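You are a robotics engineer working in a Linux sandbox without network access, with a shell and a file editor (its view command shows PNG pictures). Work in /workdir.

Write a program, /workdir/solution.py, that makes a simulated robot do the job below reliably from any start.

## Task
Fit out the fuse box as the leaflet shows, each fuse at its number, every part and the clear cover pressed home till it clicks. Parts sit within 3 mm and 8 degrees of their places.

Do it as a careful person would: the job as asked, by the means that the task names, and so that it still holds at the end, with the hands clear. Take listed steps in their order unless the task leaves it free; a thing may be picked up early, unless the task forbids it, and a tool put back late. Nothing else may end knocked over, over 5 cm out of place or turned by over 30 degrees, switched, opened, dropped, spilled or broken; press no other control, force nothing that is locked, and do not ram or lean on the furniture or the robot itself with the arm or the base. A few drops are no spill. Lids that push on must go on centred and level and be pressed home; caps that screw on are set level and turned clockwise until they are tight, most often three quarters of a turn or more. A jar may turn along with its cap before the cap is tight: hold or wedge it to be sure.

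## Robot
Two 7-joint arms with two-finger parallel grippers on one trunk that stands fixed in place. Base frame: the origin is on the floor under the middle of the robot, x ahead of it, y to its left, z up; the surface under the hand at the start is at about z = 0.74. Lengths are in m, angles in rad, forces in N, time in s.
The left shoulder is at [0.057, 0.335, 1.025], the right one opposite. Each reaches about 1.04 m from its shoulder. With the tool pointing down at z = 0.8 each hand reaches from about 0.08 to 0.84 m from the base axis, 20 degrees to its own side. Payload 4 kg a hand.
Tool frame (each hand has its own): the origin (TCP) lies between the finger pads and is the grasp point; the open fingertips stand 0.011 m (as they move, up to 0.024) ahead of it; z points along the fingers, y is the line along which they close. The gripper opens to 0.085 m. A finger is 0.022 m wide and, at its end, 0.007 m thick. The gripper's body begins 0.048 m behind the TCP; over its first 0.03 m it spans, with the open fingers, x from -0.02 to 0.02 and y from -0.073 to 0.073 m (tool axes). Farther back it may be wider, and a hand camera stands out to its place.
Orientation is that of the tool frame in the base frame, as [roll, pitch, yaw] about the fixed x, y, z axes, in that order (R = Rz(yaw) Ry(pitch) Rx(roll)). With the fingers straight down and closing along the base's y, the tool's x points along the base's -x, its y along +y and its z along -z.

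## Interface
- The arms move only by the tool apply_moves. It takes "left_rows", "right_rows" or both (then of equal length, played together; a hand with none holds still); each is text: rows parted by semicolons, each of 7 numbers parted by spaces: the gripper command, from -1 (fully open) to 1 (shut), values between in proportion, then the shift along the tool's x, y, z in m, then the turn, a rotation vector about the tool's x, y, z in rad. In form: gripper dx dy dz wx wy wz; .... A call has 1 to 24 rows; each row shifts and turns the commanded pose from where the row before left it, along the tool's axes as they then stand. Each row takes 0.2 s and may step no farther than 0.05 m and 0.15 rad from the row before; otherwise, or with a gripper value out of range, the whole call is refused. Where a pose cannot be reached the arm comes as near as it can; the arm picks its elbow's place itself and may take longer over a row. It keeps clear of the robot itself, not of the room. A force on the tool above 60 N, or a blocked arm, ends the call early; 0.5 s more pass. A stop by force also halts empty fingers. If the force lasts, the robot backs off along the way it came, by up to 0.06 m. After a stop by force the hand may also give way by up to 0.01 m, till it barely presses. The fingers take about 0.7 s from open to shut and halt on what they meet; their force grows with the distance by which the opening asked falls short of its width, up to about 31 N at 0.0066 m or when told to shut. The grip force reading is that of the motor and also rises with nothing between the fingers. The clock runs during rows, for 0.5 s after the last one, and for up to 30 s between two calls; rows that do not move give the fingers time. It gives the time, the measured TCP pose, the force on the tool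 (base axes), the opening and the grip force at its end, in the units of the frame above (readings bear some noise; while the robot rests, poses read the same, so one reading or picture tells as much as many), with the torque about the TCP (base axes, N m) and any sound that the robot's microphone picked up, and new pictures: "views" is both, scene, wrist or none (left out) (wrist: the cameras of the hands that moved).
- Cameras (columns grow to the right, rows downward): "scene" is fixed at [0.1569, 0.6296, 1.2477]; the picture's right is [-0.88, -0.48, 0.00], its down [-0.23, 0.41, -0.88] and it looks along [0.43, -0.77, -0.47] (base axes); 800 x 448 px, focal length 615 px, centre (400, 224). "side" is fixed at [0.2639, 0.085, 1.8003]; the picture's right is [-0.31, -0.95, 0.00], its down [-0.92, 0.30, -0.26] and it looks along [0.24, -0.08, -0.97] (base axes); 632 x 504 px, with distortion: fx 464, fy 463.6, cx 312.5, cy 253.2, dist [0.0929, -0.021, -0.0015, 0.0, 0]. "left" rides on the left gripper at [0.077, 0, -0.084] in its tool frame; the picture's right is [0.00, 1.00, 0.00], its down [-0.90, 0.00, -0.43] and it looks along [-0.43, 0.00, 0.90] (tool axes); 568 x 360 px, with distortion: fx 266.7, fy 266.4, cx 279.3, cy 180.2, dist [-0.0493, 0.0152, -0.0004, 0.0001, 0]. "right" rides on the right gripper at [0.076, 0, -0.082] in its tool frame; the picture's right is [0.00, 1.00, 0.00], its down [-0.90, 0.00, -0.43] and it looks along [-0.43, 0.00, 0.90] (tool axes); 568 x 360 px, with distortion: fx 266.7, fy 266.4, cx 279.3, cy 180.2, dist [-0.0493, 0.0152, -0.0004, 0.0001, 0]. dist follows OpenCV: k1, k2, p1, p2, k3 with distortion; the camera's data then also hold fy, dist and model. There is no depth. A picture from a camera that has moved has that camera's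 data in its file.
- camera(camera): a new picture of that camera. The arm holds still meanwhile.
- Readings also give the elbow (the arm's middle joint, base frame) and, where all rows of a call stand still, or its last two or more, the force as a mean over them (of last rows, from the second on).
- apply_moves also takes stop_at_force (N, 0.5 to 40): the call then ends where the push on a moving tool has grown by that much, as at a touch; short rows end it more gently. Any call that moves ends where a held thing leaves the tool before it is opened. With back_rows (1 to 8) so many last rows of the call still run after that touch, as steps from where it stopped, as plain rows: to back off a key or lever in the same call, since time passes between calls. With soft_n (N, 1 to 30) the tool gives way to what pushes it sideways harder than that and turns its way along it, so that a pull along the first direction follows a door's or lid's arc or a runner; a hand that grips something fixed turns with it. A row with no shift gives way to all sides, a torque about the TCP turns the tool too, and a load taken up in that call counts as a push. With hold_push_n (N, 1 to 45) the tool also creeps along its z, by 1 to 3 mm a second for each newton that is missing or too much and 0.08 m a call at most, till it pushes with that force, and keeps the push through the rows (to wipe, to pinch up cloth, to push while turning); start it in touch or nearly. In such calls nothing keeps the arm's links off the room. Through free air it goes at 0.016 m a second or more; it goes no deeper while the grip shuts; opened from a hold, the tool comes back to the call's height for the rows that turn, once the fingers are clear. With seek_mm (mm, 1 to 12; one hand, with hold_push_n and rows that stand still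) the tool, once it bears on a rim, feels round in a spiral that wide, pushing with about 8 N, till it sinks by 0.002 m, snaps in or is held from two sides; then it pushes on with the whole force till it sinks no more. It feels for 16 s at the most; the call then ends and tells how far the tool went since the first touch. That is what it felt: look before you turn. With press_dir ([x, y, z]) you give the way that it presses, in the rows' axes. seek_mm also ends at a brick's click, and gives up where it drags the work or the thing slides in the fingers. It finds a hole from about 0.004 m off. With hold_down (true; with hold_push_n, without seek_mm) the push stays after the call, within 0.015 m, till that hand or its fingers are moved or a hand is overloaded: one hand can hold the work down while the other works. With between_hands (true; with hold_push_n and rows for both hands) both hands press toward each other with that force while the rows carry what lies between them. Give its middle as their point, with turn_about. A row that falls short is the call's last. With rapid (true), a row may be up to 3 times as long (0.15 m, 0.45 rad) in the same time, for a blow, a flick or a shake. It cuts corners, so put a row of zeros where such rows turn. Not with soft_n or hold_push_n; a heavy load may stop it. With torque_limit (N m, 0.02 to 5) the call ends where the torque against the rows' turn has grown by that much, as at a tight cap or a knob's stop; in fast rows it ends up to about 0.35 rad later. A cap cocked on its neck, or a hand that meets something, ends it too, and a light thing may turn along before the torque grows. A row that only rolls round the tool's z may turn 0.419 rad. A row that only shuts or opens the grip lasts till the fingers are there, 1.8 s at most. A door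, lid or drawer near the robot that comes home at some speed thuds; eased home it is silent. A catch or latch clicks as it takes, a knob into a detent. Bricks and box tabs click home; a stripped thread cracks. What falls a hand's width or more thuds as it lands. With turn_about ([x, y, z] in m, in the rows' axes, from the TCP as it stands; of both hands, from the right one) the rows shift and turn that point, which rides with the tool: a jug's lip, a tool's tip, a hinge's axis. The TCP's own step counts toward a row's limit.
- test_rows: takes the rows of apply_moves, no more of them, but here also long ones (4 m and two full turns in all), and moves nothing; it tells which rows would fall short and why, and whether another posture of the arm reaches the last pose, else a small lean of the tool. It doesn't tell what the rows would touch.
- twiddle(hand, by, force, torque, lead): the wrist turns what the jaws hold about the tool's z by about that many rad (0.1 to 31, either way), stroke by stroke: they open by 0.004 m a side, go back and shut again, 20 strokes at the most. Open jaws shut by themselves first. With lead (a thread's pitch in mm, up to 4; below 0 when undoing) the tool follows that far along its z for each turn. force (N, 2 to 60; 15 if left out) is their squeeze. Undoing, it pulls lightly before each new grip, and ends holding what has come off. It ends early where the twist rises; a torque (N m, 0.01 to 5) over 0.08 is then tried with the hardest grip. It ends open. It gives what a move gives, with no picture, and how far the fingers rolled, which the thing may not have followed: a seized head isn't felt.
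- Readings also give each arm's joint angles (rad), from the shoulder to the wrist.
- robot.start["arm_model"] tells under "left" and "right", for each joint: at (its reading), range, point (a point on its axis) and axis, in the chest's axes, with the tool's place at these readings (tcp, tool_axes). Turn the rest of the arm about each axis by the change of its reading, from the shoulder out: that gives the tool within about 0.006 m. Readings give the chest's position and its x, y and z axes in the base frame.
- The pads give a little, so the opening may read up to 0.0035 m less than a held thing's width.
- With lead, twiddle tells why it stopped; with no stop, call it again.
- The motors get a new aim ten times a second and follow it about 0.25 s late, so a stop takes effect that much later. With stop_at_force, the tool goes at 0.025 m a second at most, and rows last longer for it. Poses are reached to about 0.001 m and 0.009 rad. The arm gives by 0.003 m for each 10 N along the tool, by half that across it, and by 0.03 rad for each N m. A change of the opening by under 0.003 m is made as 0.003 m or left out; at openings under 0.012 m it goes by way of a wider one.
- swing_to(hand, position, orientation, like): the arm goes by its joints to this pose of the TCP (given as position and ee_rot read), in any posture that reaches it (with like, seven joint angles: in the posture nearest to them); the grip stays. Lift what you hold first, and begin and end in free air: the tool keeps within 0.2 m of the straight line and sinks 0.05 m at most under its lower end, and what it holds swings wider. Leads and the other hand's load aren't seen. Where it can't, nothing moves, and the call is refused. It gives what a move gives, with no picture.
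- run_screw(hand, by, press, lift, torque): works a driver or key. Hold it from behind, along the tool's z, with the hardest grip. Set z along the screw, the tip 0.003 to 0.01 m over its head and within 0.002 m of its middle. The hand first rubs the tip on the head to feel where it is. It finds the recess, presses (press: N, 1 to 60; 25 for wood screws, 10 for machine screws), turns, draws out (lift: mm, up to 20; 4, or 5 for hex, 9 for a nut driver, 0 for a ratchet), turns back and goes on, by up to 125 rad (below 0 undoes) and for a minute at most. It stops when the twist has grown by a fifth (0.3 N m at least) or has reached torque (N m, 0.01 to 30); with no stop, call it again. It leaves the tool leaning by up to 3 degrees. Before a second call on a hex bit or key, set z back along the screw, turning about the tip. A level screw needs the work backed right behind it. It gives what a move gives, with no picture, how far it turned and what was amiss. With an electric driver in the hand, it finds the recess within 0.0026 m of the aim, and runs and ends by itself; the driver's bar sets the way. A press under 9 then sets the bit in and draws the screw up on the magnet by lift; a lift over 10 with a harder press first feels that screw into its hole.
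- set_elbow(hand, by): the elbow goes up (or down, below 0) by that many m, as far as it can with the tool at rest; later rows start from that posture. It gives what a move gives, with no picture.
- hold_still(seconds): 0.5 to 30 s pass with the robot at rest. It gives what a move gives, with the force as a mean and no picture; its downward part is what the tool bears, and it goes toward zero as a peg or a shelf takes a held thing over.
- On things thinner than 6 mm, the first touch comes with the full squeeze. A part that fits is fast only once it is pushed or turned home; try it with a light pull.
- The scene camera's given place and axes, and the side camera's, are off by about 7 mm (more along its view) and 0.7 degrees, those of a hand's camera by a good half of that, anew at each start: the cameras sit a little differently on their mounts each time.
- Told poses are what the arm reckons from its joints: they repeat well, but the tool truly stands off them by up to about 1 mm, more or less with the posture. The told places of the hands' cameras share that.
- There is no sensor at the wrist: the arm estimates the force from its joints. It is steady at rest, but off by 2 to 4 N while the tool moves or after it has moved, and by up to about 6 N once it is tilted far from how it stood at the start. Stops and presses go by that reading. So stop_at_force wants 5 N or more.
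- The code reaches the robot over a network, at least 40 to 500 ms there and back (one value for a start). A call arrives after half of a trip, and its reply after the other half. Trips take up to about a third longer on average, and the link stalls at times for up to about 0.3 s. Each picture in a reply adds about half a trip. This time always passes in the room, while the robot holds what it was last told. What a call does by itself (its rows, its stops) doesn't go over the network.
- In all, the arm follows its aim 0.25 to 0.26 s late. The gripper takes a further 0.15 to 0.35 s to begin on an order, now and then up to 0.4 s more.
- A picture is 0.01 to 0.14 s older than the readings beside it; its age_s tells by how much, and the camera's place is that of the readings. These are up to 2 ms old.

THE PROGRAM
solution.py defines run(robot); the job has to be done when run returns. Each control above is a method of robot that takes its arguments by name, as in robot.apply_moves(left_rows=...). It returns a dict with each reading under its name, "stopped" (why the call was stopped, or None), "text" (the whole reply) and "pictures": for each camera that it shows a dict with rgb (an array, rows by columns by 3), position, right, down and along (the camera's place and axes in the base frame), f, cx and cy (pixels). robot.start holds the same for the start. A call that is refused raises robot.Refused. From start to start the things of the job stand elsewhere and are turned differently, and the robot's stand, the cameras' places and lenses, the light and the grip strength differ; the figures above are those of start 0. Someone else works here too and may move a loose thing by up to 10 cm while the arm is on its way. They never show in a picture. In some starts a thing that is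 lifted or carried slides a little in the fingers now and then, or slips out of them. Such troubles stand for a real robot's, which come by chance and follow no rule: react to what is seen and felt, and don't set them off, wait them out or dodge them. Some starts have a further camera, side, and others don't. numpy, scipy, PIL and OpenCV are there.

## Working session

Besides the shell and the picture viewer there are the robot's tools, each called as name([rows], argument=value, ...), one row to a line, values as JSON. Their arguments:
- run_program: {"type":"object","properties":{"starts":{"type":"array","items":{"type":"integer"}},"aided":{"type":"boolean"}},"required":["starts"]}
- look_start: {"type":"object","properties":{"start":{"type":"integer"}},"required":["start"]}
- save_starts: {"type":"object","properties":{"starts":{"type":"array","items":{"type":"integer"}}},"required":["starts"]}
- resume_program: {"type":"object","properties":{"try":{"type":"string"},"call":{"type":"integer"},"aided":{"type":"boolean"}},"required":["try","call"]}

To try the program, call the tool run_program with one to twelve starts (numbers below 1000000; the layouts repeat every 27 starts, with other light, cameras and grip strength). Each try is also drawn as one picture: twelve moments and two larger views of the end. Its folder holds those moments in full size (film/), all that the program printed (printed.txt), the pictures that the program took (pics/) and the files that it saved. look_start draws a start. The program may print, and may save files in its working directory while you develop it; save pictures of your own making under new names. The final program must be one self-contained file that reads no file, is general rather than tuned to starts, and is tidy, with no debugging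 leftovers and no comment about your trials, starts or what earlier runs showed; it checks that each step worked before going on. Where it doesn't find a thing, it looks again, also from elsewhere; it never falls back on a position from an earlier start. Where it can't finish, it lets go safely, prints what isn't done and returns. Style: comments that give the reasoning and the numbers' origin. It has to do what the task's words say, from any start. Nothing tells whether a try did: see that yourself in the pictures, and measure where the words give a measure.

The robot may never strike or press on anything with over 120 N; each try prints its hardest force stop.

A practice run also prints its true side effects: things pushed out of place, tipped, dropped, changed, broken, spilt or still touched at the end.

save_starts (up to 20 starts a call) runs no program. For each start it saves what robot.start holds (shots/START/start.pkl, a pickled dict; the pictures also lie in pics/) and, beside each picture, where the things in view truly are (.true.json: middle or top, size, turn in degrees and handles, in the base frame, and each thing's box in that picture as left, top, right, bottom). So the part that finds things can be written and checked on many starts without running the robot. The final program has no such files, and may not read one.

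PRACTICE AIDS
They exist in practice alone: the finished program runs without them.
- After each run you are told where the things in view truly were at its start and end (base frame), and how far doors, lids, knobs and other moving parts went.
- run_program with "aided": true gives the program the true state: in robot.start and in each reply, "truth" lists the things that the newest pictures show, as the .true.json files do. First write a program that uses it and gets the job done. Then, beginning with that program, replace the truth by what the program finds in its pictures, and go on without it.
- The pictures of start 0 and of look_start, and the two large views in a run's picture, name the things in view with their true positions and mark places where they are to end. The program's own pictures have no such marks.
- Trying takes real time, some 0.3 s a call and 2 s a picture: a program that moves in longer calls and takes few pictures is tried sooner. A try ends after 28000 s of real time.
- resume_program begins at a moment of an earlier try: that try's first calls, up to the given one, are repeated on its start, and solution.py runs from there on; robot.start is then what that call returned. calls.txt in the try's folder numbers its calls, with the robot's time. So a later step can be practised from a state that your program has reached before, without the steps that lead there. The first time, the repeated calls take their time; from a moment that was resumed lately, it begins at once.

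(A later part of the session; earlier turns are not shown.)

```bash
cd /workdir && cat src/a_base.py src/b_hand.py
```

```text
import functools
import itertools
import re

import cv2
import numpy as np
from scipy.ndimage import map_coordinates
from scipy.spatial.transform import Rotation

MM = 0.001
DEG = np.pi / 180
X, Y, Z = np.eye(3)


# ---------------------------------------------------------------- geometry

def frame(at=(0, 0, 0), turn=(0, 0, 0)):
    """A 4 x 4 pose from a place and a rotation vector, or many poses from many of them."""
    at, turn = np.broadcast_arrays(np.array(at, float), np.array(turn, float))
    pose = np.tile(np.eye(4), (*at.shape[:-1], 1, 1))
    pose[..., :3, :3] = Rotation.from_rotvec(turn.reshape(-1, 3).copy()).as_matrix().reshape(*at.shape, 3)
    pose[..., :3, 3] = at
    return pose


def inverse(pose):
    return np.linalg.inv(pose)


def place(pose, points):
    return np.asarray(points) @ pose[:3, :3].T + pose[:3, 3]


def turn_of(pose):
    return Rotation.from_matrix(pose[:3, :3]).as_rotvec()


def shifted(pose, by):
    return frame(by) @ pose


def nudged(pose, step):
    """The pose after a small step in its own axes: three shifts in mm, three turns in mrad."""
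    return pose @ frame(step[..., :3] * MM, step[..., 3:] * MM)


def apart(a, b):
    """Distance and angle between two poses."""
    return np.linalg.norm(a[:3, 3] - b[:3, 3]), np.linalg.norm(turn_of(inverse(a) @ b))


def between(a, b, share):
    pose = a @ frame(turn=turn_of(inverse(a) @ b) * share)
    pose[:3, 3] = a[:3, 3] + (b[:3, 3] - a[:3, 3]) * share
    return pose


def unit(vectors):
    return vectors / np.maximum(np.linalg.norm(vectors, axis=-1, keepdims=True), 1e-12)


def grid(*axes):
    """All combinations of the values, one to a row."""
    return np.array(list(itertools.product(*axes)), float)


def compass(count, first=0.0):
    """So many level directions, evenly all round."""
    angles = first + np.arange(count) * 2 * np.pi / count
    return np.c_[np.cos(angles), np.sin(angles), np.zeros(count)]


class Shape:
    """A set of cuboids: the poses of their middles and their half sizes."""

    def __init__(self, poses=(), halves=()):
        self.poses, self.halves = np.reshape(poses, (-1, 4, 4)), np.reshape(halves, (-1, 3))

    @classmethod
    def spans(cls, *cuboids):
        """From the ranges of x, y and z of each cuboid, in mm."""
        low, high = np.moveaxis(np.sort(cuboids) * MM, -1, 0)
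        return cls(frame((low + high) / 2), (high - low) / 2)

    def __add__(self, other):
        return Shape(np.r_[self.poses, other.poses], np.r_[self.halves, other.halves])

    def moved(self, pose):
        """The shape at this pose, or its copies at these poses."""
        poses = np.reshape(pose, (-1, 1, 4, 4))
        return type(self)(poses @ self.poses, np.tile(self.halves, (len(poses), 1)))

    def grown(self, by):
        return type(self)(self.poses, self.halves + by)

    def corners(self):
        local = grid(*[(-1, 1)] * 3) * self.halves[:, None]
        return (local @ self.poses[:, :3, :3].transpose(0, 2, 1) + self.poses[:, None, :3, 3]).reshape(-1, 3)

    def near(self, point, reach):
        """Those cuboids that come within about that reach of the point."""
        local = ((point - self.poses[:, None, :3, 3]) @ self.poses[:, :3, :3])[:, 0]
        keep = (np.abs(local) < self.halves + reach).all(1)
        return Shape(self.poses[keep], self.halves[keep])

    def depths(self, eye, rays):
        """How far along each ray from the eye each cuboid begins (infinite where the ray misses it)."""
        turns = self.poses[:, :3, :3].transpose(0, 2, 1)
        start = np.float32(turns @ (eye - self.poses[:, :3, 3])[..., None])
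        ways = (np.float32(turns).reshape(-1, 3) @ np.float32(rays).T).reshape(len(turns), 3, len(rays))
        enter, leave = self.crossings(start, ways + np.float32(1e-12), np.float32(self.halves[..., None]))
        return np.where((enter < leave) & (leave > 0), enter, np.inf)

    @staticmethod
    def crossings(start, ways, halves):
        middle, half = -start / ways, np.abs(halves / ways)
        return (middle - half).max(1), (middle + half).min(1)

    def hides(self, points, eye):
        """Whether the shape stands between the eye and each point."""
        return (self.depths(eye, points - eye) < 1).any(0)

    def gaps(self, poses, other, far=0.03):
        """For each pose of this shape its gap to the other, up to far; below 0 where they overlap.
        It is the widest gap along the 15 axes that can part two cuboids."""
        own = self.moved(poses)
        reach, other_reach = ((np.abs(s.poses[:, :3, :3]) @ s.halves[..., None])[..., 0] for s in (own, other))
        offsets = other.poses[:, :3, 3] - own.poses[:, None, :3, 3]
        i, j = np.nonzero((np.abs(offsets) < reach[:, None] + other_reach + far).all(-1))
        back = own.poses[i, :3, :3].transpose(0, 2, 1)
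        turn, t = back @ other.poses[j, :3, :3], back @ offsets[i, j][..., None]
        a, b, size = own.halves[i][:, :, None], other.halves[j][:, None], np.abs(turn)
        p, q = [1, 2, 0], [2, 0, 1]
        faces = np.abs(t) - a - (size * b).sum(2, keepdims=True)
        other_faces = np.abs((t * turn).sum(1, keepdims=True)) - b - (size * a).sum(1, keepdims=True)
        edges = (np.abs(t[:, q] * turn[:, p] - t[:, p] * turn[:, q]) - a[:, p] * size[:, q] - a[:, q] * size[:, p]
                 - b[..., p] * size[..., q] - b[..., q] * size[..., p])
        edges = np.where(size < 0.999, edges / np.sqrt(np.maximum(1 - turn ** 2, 1e-6)), -np.inf)
        gaps = np.full(len(own.poses) // len(self.poses), far)
        np.minimum.at(gaps, i // len(self.poses), np.maximum(np.maximum(faces, other_faces), edges).max((1, 2)))
        return gaps


class Can(Shape):
    """Cylinders round the z axes of the cuboids. Only rays tell them from cuboids."""

    @staticmethod
    def crossings(start, ways, halves):
        enter, leave = Shape.crossings(start[:, 2:], ways[:, 2:], halves[:, 2:])
        speed = (ways[:, :2] ** 2).sum(1)
        middle = -(start[:, :2] * ways[:, :2]).sum(1) / speed
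        half = np.sqrt(np.maximum(middle ** 2 - ((start[:, :2] ** 2).sum(1) - halves[:, 0] ** 2) / speed, 0))
        return np.maximum(enter, middle - half), np.minimum(leave, middle + half)


class Mirror(Can):
    """Shiny cylinders, of which only those places count that throw a ray back upward."""

    def depths(self, eye, rays):
        depths = super().depths(eye, rays)
        cans, hits = np.nonzero(np.isfinite(depths))
        ways, axes = rays[hits], self.poses[cans, :3, 2]
        spots = eye + ways * depths[cans, hits, None] - self.poses[cans, :3, 3]
        normals = unit(spots - axes * (spots * axes).sum(1, keepdims=True))
        downward = ways[:, 2] < 2 * normals[:, 2] * (ways * normals).sum(1)
        depths[cans[downward], hits[downward]] = np.inf
        return depths


# ---------------------------------------------------------------- the robot

FULL_OPENING = 0.085
ROW_SHIFT, ROW_TURN = 0.048, 0.148      # just inside the limits of one row
WRIST_TO_TCP, ARM_REACH = 0.3095, (0.30, 0.722)      # from the arm model; the reach is shoulder to wrist
CAMERA = frame((0.0765, 0, -0.083), -Y * 25.5 * DEG)     # in the tool frame; its z is the line of sight
PAD_HALF_WIDTH, TIP_THICKNESS = 0.011, 0.007
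SAG = 65 * DEG      # left to itself, the arm may swing its elbow down; at some 110 degrees it meets the table
NO_PART = 2 * MM        # no part is this thin, wherever it is held
# Pressing down, the arm gives by 0.6 mm for each newton, and also yields away from its shoulder by
# 0.27 of that. A push that is steered as much toward the shoulder puts no side load on the part.
GIVE, STEER = 0.6 * MM, 0.27


def pointing_down(at, yaw=0.0, lean=0.0):
    """A tool pose. Yaw 0 has the camera on the robot's side; a lean above 0 tips the hand toward
    its camera, so that the camera sinks."""
    return frame(at, Z * yaw) @ frame(turn=Y * (np.pi - lean))


def looking_at(target, distance, yaw, lean):
    """The tool pose whose camera has the target in the middle of its picture."""
    tool = pointing_down((0, 0, 0), yaw, lean)
    return shifted(tool, target - place(tool @ CAMERA, Z * distance))


def tip_reach(opening):
    """How far the fingertips stand ahead of the TCP. Each finger rides on a 57.5 mm link, which
    gives the 11 mm (open) and 24 mm (shut) of the data sheet."""
    return np.sqrt(0.0575 ** 2 - (opening / 2 - 0.0056) ** 2) - 0.033


def finger_shape(opening, narrowest=None):
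    """The room that the fingers take between two openings, measured in pictures from the other hand."""
    narrowest = opening if narrowest is None else narrowest
    inner, outer, tip = narrowest / 2 / MM, opening / 2 / MM, tip_reach(narrowest) / MM
    links = [(11, 0, 7.5, -38, 0), (8, 7, 13, -38, -5), (14, 0, 14, -55, -28), (18, 0, 34, -65, -40)]
    return Shape.spans(*[((-x, x), (side * (inner + y0), side * (outer + y1)), (tip + z0, tip + z1))
                         for x, y0, y1, z0, z1 in links for side in (-1, 1)],
                       *[((-20, 20), (side * inner, side * 75), (-95, tip - 62)) for side in (-1, 1)])


HAND_BODY = Shape.spans(((-20, 20), (-42, 42), (-100, -48)),        # palm
                        ((-38, 38), (-38, 38), (-310, -98)),        # wrist
                        ((-57, -30), (-18, 18), (-120, -79)),       # plug
                        ((38, 82), (-46, 46), (-163, -138)),        # the arm's own sensor head
                        ((61, 99), (-20, 20), (-117, -83)))         # camera


def tipping(pose, way):
    """The least turn that brings the tool to point this way."""
    axis = np.cross(pose[:3, 2], way)
    return unit(axis) * np.arctan2(np.linalg.norm(axis), pose[:3, 2] @ way)


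def raised(pose, height, upright):
    """The pose lifted to that height, if it is lower, and if asked tipped to point straight down."""
    middle = pose[:3, 3]
    return frame(np.maximum(middle, (-9, -9, height)), tipping(pose, -Z) * upright) @ shifted(pose, -middle)


def sweep(a, b, long_way=False):
    """Poses a row apart from a to b: the TCP goes straight while the tool tips over and rolls."""
    tip = tipping(a, b[:3, 2])
    roll = turn_of(inverse(frame(turn=tip) @ a) @ b)[2]
    roll -= long_way * np.copysign(2 * np.pi, roll)
    count = int(max(np.hypot(roll, np.linalg.norm(tip)) / ROW_TURN, apart(a, b)[0] / ROW_SHIFT) * 1.01 + 0.999)
    shares = np.arange(1, count + 1)[:, None] / count
    poses = frame(turn=tip * shares) @ a @ frame(turn=Z * roll * shares)
    poses[:, :3, 3] = a[:3, 3] + (b[:3, 3] - a[:3, 3]) * shares
    return list(poses)


class Arm:
    """An arm's joints. They may take many postures for one pose of the tool, and which one they end
    in depends on the way there, so each way is played through beforehand."""

    EASY = np.array([-0.43, 0.3, 0, 1.7, 0, 1.14, 0])       # turned outward, elbow up, tool down, all stops far

    def __init__(self, model, chest):
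        self.readings, self.points = np.array(model["at"]), np.add(model["point"], chest)
        self.axes, (self.low, self.high) = unit(np.array(model["axis"])), np.transpose(model["range"])
        self.tool = frame(np.add(model["tcp"], chest), turn_of(np.transpose(model["tool_axes"])))

    def posed(self, joints):
        """The tool's pose, its Jacobian, and how far the elbow has swung off the top of its circle."""
        turns = frame(self.points, self.axes * (joints - self.readings)[:, None]) @ frame(-self.points)
        links = np.array(list(itertools.accumulate(turns, np.matmul)))
        axes, points = ((links[:, :3, :3] @ vectors[..., None])[..., 0] for vectors in (self.axes, self.points))
        tool, points = links[-1] @ self.tool, points + links[:, :3, 3]
        shoulder, elbow, wrist = points[1::2]
        sag = np.arccos(np.clip(np.dot(*unit(np.cross(wrist - shoulder, [elbow - shoulder, Z]))), -1, 1))
        return tool, np.c_[np.cross(axes, tool[:3, 3] - points), axes].T, sag

    def after(self, joints, path, most_sag=SAG):
        """The joints at the path's end, if they move as little as they can, like the robot's.
        None where they fall behind or the elbow sinks too low."""
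        for goal in path:
            for _ in range(3):
                tool, jacobian, sag = self.posed(joints)
                miss, free = np.r_[goal[:3, 3] - tool[:3, 3], turn_of(goal @ inverse(tool))], np.ones(7, bool)
                for _ in range(2):      # a joint at its stop leaves the work to the others
                    usable = jacobian * free
                    aim = joints + usable.T @ np.linalg.solve(usable @ usable.T + 0.02 ** 2 * np.eye(6), miss)
                    free &= (self.low < aim) & (aim < self.high)
                joints = np.clip(aim, self.low, self.high)
            if np.linalg.norm(miss) > 0.02 or sag > most_sag:
                return None
        return joints

    def strain(self, joints, *paths):
        """How near to their stops (some 3 rad away) the joints end on each of these paths in turn."""
        total = 0
        for path in paths:
            joints = self.after(joints, path)
            if joints is None:
                return np.inf
            total += (((joints - self.EASY) / 3) ** 4).sum()
        return total


class Setback(Exception):
    """A step did not work out and has to start over. Where a part was lost, its kind and place are given."""

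    def __init__(self, message, lost=None):
        super().__init__(message)
        self.lost = lost


class Hand:
    """One arm with its gripper and camera."""

    def __init__(self, robot, name):
        self.robot, self.name = robot, name
        self.side = 1 if name == "left" else -1
        self.shoulder = np.array([0.057, 0.335 * self.side, 1.025])
        self.arm = Arm(robot.start["arm_model"][name], robot.start["chest position"])
        self.rest = self.arm.posed(Arm.EASY)[0]     # clear of the other arm's work
        self.bias = np.zeros(3)         # by how much this arm's reckoning differs from the right one's
        self.mount = np.zeros(6)        # the camera's true pose against its told one
        self.asked = FULL_OPENING
        self.kind, self.held = None, None       # what it holds, and the pose of that in the tool frame
        self.taken_at = None            # the tool's pose when it took hold of that
        self.clicked = False            # a catch was heard to take, and not heard to let go since
        self.pops = []                  # where it was when a catch was heard to let go
        self.lead = np.zeros(3)         # how far a push has left the commanded pose ahead of the true one
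        self.read(robot.start)

    def read(self, reply):
        self.reply = reply
        self.pose = frame(reply[self.name + "_position"] - self.bias,
                          Rotation.from_euler("xyz", reply[self.name + "_ee_rot"]).as_rotvec())
        self.opening, self.joints = reply[self.name + "_gripper_width"], np.array(reply[self.name + "_joint angles"])
        for sound in re.findall(r"snap|pop", " ".join(re.findall(r"heard:.*", reply["text"]))):
            self.clicked = sound == "snap"
            self.pops += [self.pose[:3, 3]] * (sound == "pop")

    def order(self, control, **arguments):
        """Calls one of the robot's controls, and sees whether the hand still holds what it held."""
        try:
            self.read(getattr(self.robot, control)(**arguments))
        except self.robot.Refused as refusal:
            raise Setback(f"the {self.name} arm refused: {refusal}") from refusal
        if self.kind and (self.opening < NO_PART or "left the tool" in str(self.reply["stopped"])):
            lost, self.kind, self.held = (self.kind, (self.pose @ self.held)[:3, 3]), None, None
            raise Setback("it slipped out of the fingers", lost)

    def shape(self):
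        if self.kind:
            return finger_shape(self.opening) + HAND_BODY + self.kind.shape.moved(self.held)
        return finger_shape(max(self.opening, self.asked), min(self.opening, self.asked)) + HAND_BODY

    def in_reach(self, poses, margin=0.0):
        span = np.linalg.norm(poses[..., :3, 3] - poses[..., :3, 2] * WRIST_TO_TCP - self.shoulder, axis=-1)
        return (ARM_REACH[0] + margin < span) & (span < ARM_REACH[1] - margin)

    def rows(self, poses):
        """The rows that lead from the measured pose through these poses."""
        grip = np.clip(1 - 2 * self.asked / FULL_OPENING, -1, 1)
        steps = inverse(np.array([self.pose, *poses[:-1]])) @ poses
        return [" ".join(f"{value:.6f}" for value in (grip, *step[:3, 3], *turn_of(step))) for step in steps]

    def move(self, *goals, opening=None, step=ROW_SHIFT, **options):
        """Goes through the goals in straight lines. Gives False where a touch that was asked for ended it."""
        self.asked = self.asked if opening is None else min(opening, FULL_OPENING)
        poses = [self.pose]
        for goal in goals or [self.pose]:
            last = poses[-1]
            count = int(max(np.divide(apart(last, goal), (step, ROW_TURN)))) + 1
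            poses += [between(last, goal, (k + 1) / count) for k in range(count)]
        rows = self.rows(poses[1:])
        for first in range(0, len(rows), 24):
            self.order("apply_moves", **{self.name + "_rows": "; ".join(rows[first:first + 24])}, **options)
            if self.reply["stopped"]:
                self.lead = np.zeros(3)
                if not options:
                    raise Setback(f"the {self.name} arm stopped: {self.reply['stopped']}")
                return False
        return True

    def rise(self, by):
        """Goes straight up. After a push, the commanded pose first comes back to the true one."""
        eased, self.lead = shifted(self.pose, -self.lead), np.zeros(3)
        self.move(eased, shifted(eased, Z * by))

    def let_go(self, rise):
        self.kind = self.held = None
        self.move(opening=self.opening + 2 * 4 * MM)
        self.rise(rise)

    def draw_up(self, by):
        """Lifts what it holds. A part that is wedged in is rocked and pulled, as hard as the grip bears."""
        bottom = self.pose[2, 3]
        if not self.move(shifted(self.pose, Z * 0.012), stop_at_force=14):
            for force in (20, 28, 35):
                rocking = [self.pose @ frame(X * MM * aside) for aside in (3, 6, 3, -3, -6, -3) * 2]
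                self.move(*rocking, self.pose, hold_push_n=force, press_dir=self.pose[2, :3].tolist())
                if self.pose[2, 3] > bottom + 0.012:
                    break
            else:
                self.let_go(by)
                raise Setback("it is wedged in")
        self.rise(max(0, bottom + by - self.pose[2, 3]))

    def touch_down(self, tool, *on_the_way, farther=5 * MM):
        """Sinks to the pose and a little farther, till the fingertips or what they hold meet something:
        a touch gives the height more exactly than the arm's reckoning does. Gives whether it got that low."""
        for _ in range(3):      # friction in the joints may pass for a touch
            self.move(*on_the_way, shifted(tool, -Z * farther), step=2 * MM, stop_at_force=6)
            if self.pose[2, 3] < tool[2, 3] + 2 * MM:
                break
        return self.pose[2, 3] < tool[2, 3] + 3.5 * MM

    def push(self, force, *goals, steer=STEER):
        """Presses down with this force, on the spot or along the goals."""
        way = unit(-Z + steer * unit((self.shoulder - self.pose[:3, 3]) * (1, 1, 0)))
        self.lead = way * force * GIVE
        self.move(*(goals or [self.pose] * 6), step=2.5 * MM, hold_push_n=force,
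                  press_dir=(way @ self.pose[:3, :3]).tolist())

    def can_follow(self, path):
        """Asks the robot whether its joints allow the path."""
        picks = np.unique(np.linspace(0, len(path) - 1, 24).round().astype(int))
        rows = "; ".join(self.rows([path[k] for k in picks]))
        return "every row is in reach" in self.robot.test_rows(**{self.name + "_rows": rows})["text"]

    def paths(self, goal, obstacles):
        """Ways to the goal that clear the obstacles, each as low as it can be. The tool may roll either way
        round, and may stand upright in between, which leads the wrist back out of a backward bend."""
        shape = self.shape()
        # The arm lags and cuts corners, so it gets 20 mm of room wherever its ends have as much.
        room = shape.gaps([self.pose, goal], obstacles, 0.021).min() - MM
        leaning = max(self.pose[2, 2], goal[2, 2]) > -np.cos(35 * DEG)
        for upright, long_way in itertools.product({False, leaning}, (False, True)):
            for height in (0, 0.84, 0.88, 0.93, 1.0)[int(upright):]:
                up, over = (raised(pose, height, upright) for pose in (self.pose, goal))
                path = sweep(self.pose, up) + sweep(up, over, long_way) + sweep(over, goal) or [goal]
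                if shape.gaps(path, obstacles, 0.021).min() >= room:
                    yield path
                    break

    def reach(self, goal, obstacles, then=()):
        """Takes the easiest clear path that the joints allow, with the poses that are to follow it.
        Gives whether the hand arrived."""
        if not self.in_reach(np.array([goal, *then])).all():
            return False
        if self.arm.posed(self.joints)[2] > SAG:
            self.untwist()
        plans = [(self.arm.strain(self.joints, path, then) + len(path) / 50, path)
                 for path in self.paths(goal, obstacles)]
        for cost, path in sorted(plans, key=lambda plan: plan[0]):
            if cost < np.inf and self.can_follow([*path, *then]):
                # The robot may move its joints otherwise than foreseen, so the rest is played through anew.
                while path and self.arm.after(self.joints, path, SAG + 15 * DEG) is not None:
                    self.move(*path[:16])
                    path = path[16:]
                return self.at(goal)
        return False

    def at(self, goal):
        distance, angle = apart(self.pose, goal)
        return distance < 0.012 and angle < 0.06

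    def untwist(self):
        """Swings to its resting place in the easy posture, from a height that clears all on the table.
        The robot refuses swings that stray far from the straight line, so it goes in stages."""
        if not self.at(self.rest):
            self.move(shifted(self.pose, (-0.05, 0, max(0, 1.0 - self.pose[2, 3]))))
        stages = int(np.abs(self.joints - Arm.EASY).max() / 1.2) + 1
        for joints in np.linspace(self.joints, Arm.EASY, stages + 1)[1:]:
            tool = self.arm.posed(joints)[0]
            self.order("swing_to", hand=self.name, position=tool[:3, 3].tolist(), like=joints.tolist(),
                       orientation=Rotation.from_matrix(tool[:3, :3]).as_euler("xyz").tolist())

    def park(self, obstacles):
        """Goes to its resting place, and untwists the arm where that has wound itself up."""
        there = self.at(self.rest) or self.reach(self.rest, obstacles)
        if not there or np.abs(self.joints - Arm.EASY).max() > 0.5:
            self.untwist()

    def look(self):
        return View(self.robot.camera(camera=self.name)["pictures"][self.name], self)
```

```bash
cd /workdir && cat src/c_see.py src/d_box.py
```

```text
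# ---------------------------------------------------------------- pictures

# Each material as a line from shade to glint in log(R/G), log(B/G) and log brightness, all taken
# against the table's wood in the same picture, which cancels the camera's colour cast.
MATERIALS = {
    "wood": [(0.03, -0.03, -0.9), (0, 0, -0.3), (-0.06, 0.09, -0.3), (0, 0, 0), (0.02, -0.07, 0.25), (-0.03, 0, 0.65)],
    "black": [(-0.02, 0.08, -1.9), (-0.09, 0.17, -1.35), (-0.23, 0.38, -1.6), (-0.23, 0.38, -0.5)],
    "grey": [(-0.16, 0.25, -0.38), (-0.2, 0.3, -0.3), (-0.23, 0.35, 0.25)],
    "white": [(-0.22, 0.33, 0.45), (-0.22, 0.35, 1.1)],
    "green": [(-1.3, -0.55, -0.9), (-0.9, -0.25, -0.2), (-0.5, 0.1, 0.4)],
    "blue": [(-1.1, 1.05, -0.7), (-0.8, 1.0, -0.1), (-0.38, 0.65, 0.6)],
    "purple": [(0.3, 0.9, -0.7), (0.38, 1.2, 0.1), (0, 0.66, 0.55)],
    "red": [(1.3, 0.25, -0.7), (0.9, 0.36, -0.15), (0.15, 0.36, 0.45)],
    "brown": [(0.27, -0.14, -0.7), (0.22, -0.04, -0.3), (0.14, 0.14, 0)],
    "orange": [(0.32, -0.75, -0.3), (0.24, -0.4, 0.15), (0.15, -0.1, 0.4), (0, 0.2, 0.67)],
    "yellow": [(-0.1, -1.8, -0.5), (-0.11, -1.1, 0.15), (-0.13, -0.35, 0.6), (-0.16, -0.1, 0.8)]}
NEUTRAL = dict(black=1, grey=1, white=1)
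METAL = NEUTRAL | dict(wood=0.25)       # bright pins often mirror the wood


class View:
    """A picture from a hand's camera, with the lens and the pose that belong to it."""

    def __init__(self, picture, hand):
        self.rgb = np.uint8(picture["rgb"])
        self.size = np.array(self.rgb.shape[1::-1])
        self.focal = np.array([picture["f"], picture.get("fy", picture["f"])])
        self.centre = np.array([picture["cx"], picture["cy"]])
        self.dist = np.array(picture.get("dist", np.zeros(5)), float)
        axes = np.transpose([picture["right"], picture["down"], picture["along"]])
        self.told = frame(picture["position"] - hand.bias, Rotation.from_matrix(axes).as_rotvec())
        self.hand, self.tool = hand, hand.pose
        self.fingers = finger_shape(hand.opening).grown(0.7 * MM).moved(hand.pose)
        self.slack = np.zeros(6)    # how far the arm truly stood off its told pose

    @property
    def pose(self):
        return nudged(nudged(self.told, self.hand.mount), self.slack)

    @property
    def eye(self):
        return self.pose[:3, 3]

    def pixels(self, points):
        local = place(inverse(self.pose), points)
        # Points behind the camera or far out of view are kept out of the picture.
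        flat = np.clip(local[..., :2] / np.maximum(local[..., 2:], 1e-6), -2, 2)
        x, y = flat[..., 0], flat[..., 1]
        k1, k2, p1, p2, k3 = self.dist
        r2 = x * x + y * y
        swell = 1 + r2 * (k1 + r2 * (k2 + r2 * k3))
        bent = np.stack([x * swell + 2 * p1 * x * y + p2 * (r2 + 2 * x * x),
                         y * swell + 2 * p2 * x * y + p1 * (r2 + 2 * y * y)], -1)
        return bent * self.focal + self.centre

    def rays(self, pixels):
        flat = (np.reshape(pixels, (-1, 1, 2)) - self.centre) / self.focal
        flat = cv2.undistortPoints(flat, np.eye(3), self.dist).reshape(-1, 2)
        return np.c_[flat, np.ones(len(flat))] @ self.pose[:3, :3].T

    def on_level(self, pixels, z):
        """Where the rays of these pixels meet the level plane at height z."""
        rays = self.rays(pixels)
        return self.eye + rays * ((z - self.eye[2]) / np.minimum(rays[:, 2:], -1e-3))

    def sees(self, points, screen=Shape(), border=6):
        """Whether each point is in the picture and hidden neither by this hand nor by the screen."""
        pixels = self.pixels(points)
        inside = ((pixels > border) & (pixels < self.size - 1 - border)).all(-1)
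        return inside & ~(self.fingers + screen).hides(points, self.eye)

    def faces(self, point):
        """Whether the point is in the picture, near and seen from above: within 0.5 m and 55 degrees."""
        ray, pixel = self.eye - point, self.pixels(point)
        return ((pixel > 8) & (pixel < self.size - 8)).all() and np.linalg.norm(ray) < min(0.5, ray[2] / 0.57)

    def rating(self, point):
        """Less is better: the point's distance, and more for each of its neighbours that is out of sight."""
        return np.linalg.norm(self.eye - point) + (~self.sees(point + grid(*[(-0.015, 0.015)] * 2, [0]))).sum() * 0.1

    def colours(self, pixels):
        rows, columns = pixels[..., 1], pixels[..., 0]
        return np.stack([map_coordinates(self.rgb[..., k], [rows, columns], float, order=1, mode="nearest")
                         for k in range(3)], -1)

    def plan(self, image, pose, xs, ys):
        """An image as it falls on the x-y plane of a pose: a row for each x, a column for each y."""
        points = np.stack(np.meshgrid(xs, ys, 0, indexing="ij"), -1)[:, :, 0]
        return cv2.remap(image, np.float32(self.pixels(place(pose, points))), None, cv2.INTER_LINEAR,
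                         borderMode=cv2.BORDER_REPLICATE)

    def materials(self):
        """For each material, how likely each pixel shows it, from 0 to 255."""
        red, green, blue = np.moveaxis(np.log(cv2.GaussianBlur(np.float32(self.rgb), (0, 0), 0.6) + 3), -1, 0)
        tones = np.stack([red - green, blue - green, (red + green + blue) / 3], -1).reshape(-1, 3)
        wood = np.float32([0.24, -0.38, 4.45])      # as an uncast camera shows it
        like_wood = (np.abs(tones - wood) < (0.14, 0.18, 0.6)).all(1)
        wood = np.median(tones[like_wood], 0) if like_wood.mean() > 0.03 else wood
        weights = np.float32([1, 0.75, 0.3])        # shading changes brightness most and red least
        tones, gaps = (tones - wood) * weights, []
        for knots in MATERIALS.values():
            knots, gap = np.float32(knots) * weights, np.inf
            for a, b in zip(knots, knots[1:]):
                off = tones - a
                share = np.clip(off @ (b - a) / ((b - a) @ (b - a)), 0, 1)
                off -= share[:, None] * (b - a)
                gap = np.minimum(gap, np.einsum("ij,ij->i", off, off))
            gaps.append(np.sqrt(gap))
        likes = np.exp((np.min(gaps, 0) - gaps) / 0.03)
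        return dict(zip(MATERIALS, np.uint8(255 * likes / likes.sum(0)).reshape(-1, *red.shape)))

    def shows(self, colours):
        """How well each pixel suits these materials, each of which has a weight up to 1."""
        return sum(self.materials[name] * np.float32(weight / 255) for name, weight in colours.items())


class Edges:
    """Points on a model's edges, each with the edge's direction, the way out of the model, and
    whether it is brighter (1) or darker (-1) inside than outside (0: not known)."""

    def __init__(self, table):
        self.table = np.reshape(table, (-1, 10))
        self.points, self.along, self.out = self.table[:, :3], self.table[:, 3:6], self.table[:, 6:9]
        self.sign = self.table[:, 9]

    @staticmethod
    def line(a, b, out, sign=0, pitch=1.5 * MM):
        # The last 0.8 mm at each end are left out, since the blur rounds the corners.
        length = np.linalg.norm(b - a)
        count = int(np.clip((length - 1.6 * MM) / pitch + 1, 1, 24))
        along = (b - a) / length
        steps = ((np.arange(count) + 0.5) / count - 0.5) * max(length - 1.6 * MM, 0)
        return [np.r_[(a + b) / 2 + along * step, along, out, sign] for step in steps]

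    @classmethod
    def rim(cls, x, y, z, half_x, half_y, sign):
        """A level rectangle, in mm."""
        middle, rows = np.array([x, y, z]) * MM, []
        for out, reach, along in ((X, half_x, Y * half_y), (Y, half_y, X * half_x)):
            for side in (-1, 1):
                at = middle + side * out * reach * MM
                rows += cls.line(at - along * MM, at + along * MM, side * out, sign, 3 * MM)
        return rows

    def only(self, keep):
        return Edges(self.table[keep])

    def in_picture(self, view, pose):
        """Pixel and outward normal of each point."""
        pixels, ahead, outside = view.pixels(place(pose, [self.points, self.points + self.along * MM,
                                                          self.points + self.out * MM]))
        normals = unit(ahead - pixels)[:, ::-1] * (-1, 1)
        return pixels, normals * np.where(((outside - pixels) * normals).sum(1) < 0, -1, 1)[:, None]


def steps_across(view, pixels, normals, sign, offsets):
    """How sharply the colour changes across each edge point, at these offsets (pixels) from it."""
    spots = pixels[:, None] + normals[:, None] * offsets[:, None]
    across = normals[:, None] * 0.75
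    along = across[..., ::-1] * (-1, 1)
    change = sum(view.colours(spots - across + k * along) - view.colours(spots + across + k * along)
                 for k in (-1, 0, 1)) / 3
    grey = change.mean(-1)
    # Hue counts double where the sign isn't known: shadows change the brightness alone.
    either = np.sqrt(grey ** 2 + 4 * change.var(-1))
    return np.where(sign[:, None] == 0, either, grey * sign[:, None])


def snap(view, pose, edges, reach):
    """Moves each edge point to the sharpest step within reach (pixels). Gives the points, the
    pixels found, their normals and a weight that is 0 where no step shows."""
    pixels, normals = edges.in_picture(view, pose)
    offsets = np.arange(-reach, reach + 0.01, 0.25)
    steps = steps_across(view, pixels, normals, edges.sign, offsets)
    steps = cv2.GaussianBlur(steps, (9, 1), 2, borderType=cv2.BORDER_REPLICATE) if len(steps) else steps
    peaks = (steps[:, 1:-1] >= steps[:, :-2]) & (steps[:, 1:-1] > steps[:, 2:])
    liked = peaks * steps[:, 1:-1] * np.exp(-0.5 * (offsets[1:-1] / reach) ** 2)
    best, rows = liked.argmax(1) + 1, np.arange(len(steps))
    before, top, after = (steps[rows, best + k] for k in (-1, 0, 1))
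    fine = np.clip(0.5 * (before - after) / np.minimum(before - 2 * top + after, -1e-6), -1, 1)
    weight = np.clip((top - 2) / 8, 0, 1) * (liked.max(1) > 0)      # grain is about 2 grey levels
    return edges.points, pixels + normals * (offsets[best] + 0.25 * fine)[:, None], normals, weight


def adjust(sightings, unknowns, spreads, reaches):
    """Fits the unknowns (arrays, changed in place) to the edges in the pictures.

    sightings() lists (view, function that gives the model's pose, edges). Each unknown is drawn
    toward 0 by its spread. Gives, for each sighting, the share of its edge points that fit."""
    spreads = np.concatenate(spreads).astype(float)
    slots = [(array, k) for array in unknowns for k in range(len(array))]
    for reach in reaches:
        found = [(view, pose, snap(view, pose(), edges, reach)) for view, pose, edges in sightings()]
        weight = np.concatenate([marks[3] for _, _, marks in found])

        def misses():
            return np.concatenate([((view.pixels(place(pose(), points)) - pixels) * normals).sum(1)
                                   for view, pose, (points, pixels, normals, _) in found])

        miss, slope = misses(), []
        for array, k in slots:
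            array[k] += 0.01
            slope.append((misses() - miss) / 0.01)
            array[k] -= 0.01
        slope, now, step = np.transpose(slope), np.concatenate(unknowns), np.zeros(len(slots))
        for width in reach / np.array([2, 3, 4, 5]):
            # Neighbouring points err together, so each counts as good to one pixel only.
            trust = weight / (1 + ((miss + slope @ step) / width) ** 2)
            step = -np.linalg.solve(slope.T @ (slope * trust[:, None]) + np.diag(spreads ** -2),
                                    slope.T @ (trust * miss) + now / spreads ** 2)
        for (array, k), change in zip(slots, step):
            array[k] += change
    good = (np.abs(misses()) < 0.7) & (weight > 0.2)
    ends = np.cumsum([len(marks[3]) for _, _, marks in found])
    return [part.mean() if len(part) else 0.0 for part in np.split(good, ends[:-1])]


# ---------------------------------------------------------------- the fuse box

# Sizes in mm, measured in close pictures. The box's frame has its origin in the middle of the top
# of the fuse block, x toward the relays and y toward the 30 A end.
TABLE, BOX_HEIGHT = 0.74, 31 * MM
SLACK = [0.4, 0.4, 0.4, 1, 1, 1]
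FUSE_SLOTS = [(0, 56 - 16 * k, 0) for k in range(8)]
RELAY_SOCKETS = [(68, 56 - 36 * k, 6) for k in range(4)]
FLASHER_SLOT, IGNITER_SOCKET, DIODE_SLOT = (68, -94, 2), (36, -146, 5), (0, -98, 0)
PLATE = Shape.spans(((-39, 111), (-192, 108), (-31, -21)))
# Each socket: the middle of its top, and the half sizes of its outside and of its hole.
SOCKETS = ([((0, 0, 0), (12.35, 64.35), None)] + [(at, None, (8.5, 1.7)) for at in FUSE_SLOTS]
           + [(at, (14.65, 10.9), (12.0, 8.35)) for at in RELAY_SOCKETS]
           + [(FLASHER_SLOT, (15.35, 15.35), (9.9, 1.65)), (IGNITER_SOCKET, (21.3, 12.3), (15.9, 7.3)),
              (DIODE_SLOT, (12.35, 8.3), (8.5, 1.7))])
BOX_EDGES = Edges([row for at, *halves in SOCKETS for half, sign in zip(halves, (1, -1)) if half
                   for row in Edges.rim(*at, *half, sign)])


def spot_box(view, near=None):
    """How well the box's pattern of grey sockets on black shows in the picture, and at what pose."""
    pitch = 1.5
    xs, ys = np.arange(-16, 90, pitch), np.arange(-165, 75, pitch)
    pattern = np.zeros((len(xs), len(ys)), np.float32)
    for (x, y, _), *halves in SOCKETS:
        for half, shade in zip(halves, (1, 0)):
            if half:
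                pattern[np.ix_(np.abs(xs - x) < half[0], np.abs(ys - y) < half[1])] = shade
    if near is None:
        near, margin, yaws = frame(view.on_level(view.centre, TABLE + BOX_HEIGHT)[0]), 180, np.arange(-12, 13, 3)
    else:
        margin, yaws = 36, (-1.5, 0, 1.5)
    rows, columns = (np.arange(span[0] - margin, span[-1] + margin, pitch) * MM for span in (xs, ys))
    finds = []
    # Several heights are tried, since the camera may sit 15 mm off along its line of sight.
    for yaw, rise in grid(yaws, np.arange(-16, 25, 8)):
        plane = near @ frame(Z * rise * MM, Z * yaw * DEG)
        grey = np.log(view.plan(np.float32(view.rgb.min(-1)), plane, rows, columns) + 8)
        _, match, _, (column, row) = cv2.minMaxLoc(cv2.matchTemplate(grey, pattern, cv2.TM_CCOEFF_NORMED))
        finds.append((match, plane @ frame(np.array([row * pitch - margin, column * pitch - margin, -3]) * MM)))
    return max(finds, key=lambda find: find[0])


def box_edges(view, pose, screen=Shape()):
    return BOX_EDGES.only(view.sees(place(pose, BOX_EDGES.points), screen))


def calibrate(hand, views, rough):
    """Finds the box's pose and the camera's true place on the hand from views all round the box.
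    Gives the box's pose, or None where too few views fitted."""
    step, good = np.zeros(6), []
    for view in views:
        # Each view is first made to fit by itself; what all have in common then goes to the mount.
        error = inverse(view.pose) @ rough @ inverse(spot_box(view, rough)[1]) @ view.pose
        view.slack[:] = np.r_[error[:3, 3], turn_of(error)] / MM
        share, = adjust(lambda: [(view, lambda: rough, box_edges(view, rough))], [view.slack], [[30] * 6],
                        (5, 4, 3, 2, 1.5))
        if share > 0.6:
            good.append(view)
    if len(good) < 4:
        return None
    adjust(lambda: [(view, lambda: nudged(rough, step), box_edges(view, rough)) for view in good],
           [hand.mount, step, *[view.slack for view in good]],
           [[5, 5, 8, 10, 10, 10], [30, 30, 1, 1, 1, 50], *[SLACK] * len(good)], (1.5, 1.5, 1.5))
    return nudged(rough, step)


def rod(a, b, radius):
    """A round rod from a to b, in mm, as two crossed bars."""
    a, b = np.array([a, b]) * MM
    along = unit(b - a)
    across, pose = unit(np.cross(Z, along)), frame((a + b) / 2)
    pose[:3, :3] = np.transpose([along, across, np.cross(along, across)])
    half = np.linalg.norm(b - a) / 2 + 3 * MM
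    return Shape([pose] * 2, [(half, radius * MM, radius * MM / 2), (half, radius * MM / 2, radius * MM)])


# What is bolted down round the box: four wooden racks (x, half width, y from and to, top), their
# feet and bolts, and the cable.
RACK_SPANS = [(-19, 16, 168, 328, -17), (81, 16, 168, 328, -17), (-19, 18, -452, -272, -16), (81, 22, -452, -272, -13.5)]
RACKS = Shape.spans(*[((x - half, x + half), (a - foot, b + foot), (-31, -27.5 if foot else top))
                      for x, half, a, b, top in RACK_SPANS for foot in (0, 20)])
BOLTS = Shape.spans(*[((x - 6, x + 6), (y - 6, y + 6), (-31, -23))
                      for x, _, a, b, _ in RACK_SPANS for y in (a - 10, b + 10)],
                    *[((x - 6, x + 6), (y - 6, y + 6), (-21, -16.5)) for x in (-28, 100) for y in (-181, 97)])
CABLE_PATH = [(67, -164, -14), (67, -198, -14), (80, -209, -17), (100, -217, -23), (139, -217, -24)]
GROMMET = Shape.spans(((-13.5, 13.5), (-5.6, 5.6), (0, 4))).moved(
    frame(np.array([139, -217, -31]) * MM, np.outer((0, 45, 90, 135), Z * DEG)))      # a disc, as an octagon
CABLE = sum((rod(a, b, 6.5) for a, b in zip(CABLE_PATH, CABLE_PATH[1:])), GROMMET)
CASE = Shape.spans(((-32, 104), (-164, 80), (-21, -8)))
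BLOCKS = Shape.spans(*[((x - half[0], x + half[0]), (y - half[1], y + half[1]), (-8, z))
                       for (x, y, z), half, _ in SOCKETS if half])
TABLE_TOP = Shape.spans(((-400, 600), (-900, 900), (-90, -31)))
TABLE_AREA = Shape.spans(((-345, 600), (-655, 570), (-31, 60)))      # the room over the table, short of its edges
HARDWARE = PLATE + CASE + BLOCKS + BOLTS + CABLE
# The colours that the box itself shows: the case, what is on it, and the plate's rim round it.
LABELS = Shape.spans(*[((x - 4, x + 4), ys, (-9, -8)) for x, ys in ((-23, (-111, 62)), (45, (-106, 71)), (4, (-155, -137)))])
RIM = Shape.spans(*[(xs, (-192, 108), (-31, -21)) for xs in ((-39, -32), (104, 111))],
                  *[((-39, 111), ys, (-31, -21)) for ys in ((-192, -164), (80, 108))])
BOX_LOOKS = [(CASE, ["black"]), (BLOCKS + BOLTS + CABLE, NEUTRAL), (RIM, ["blue", "black", "grey"])]
```

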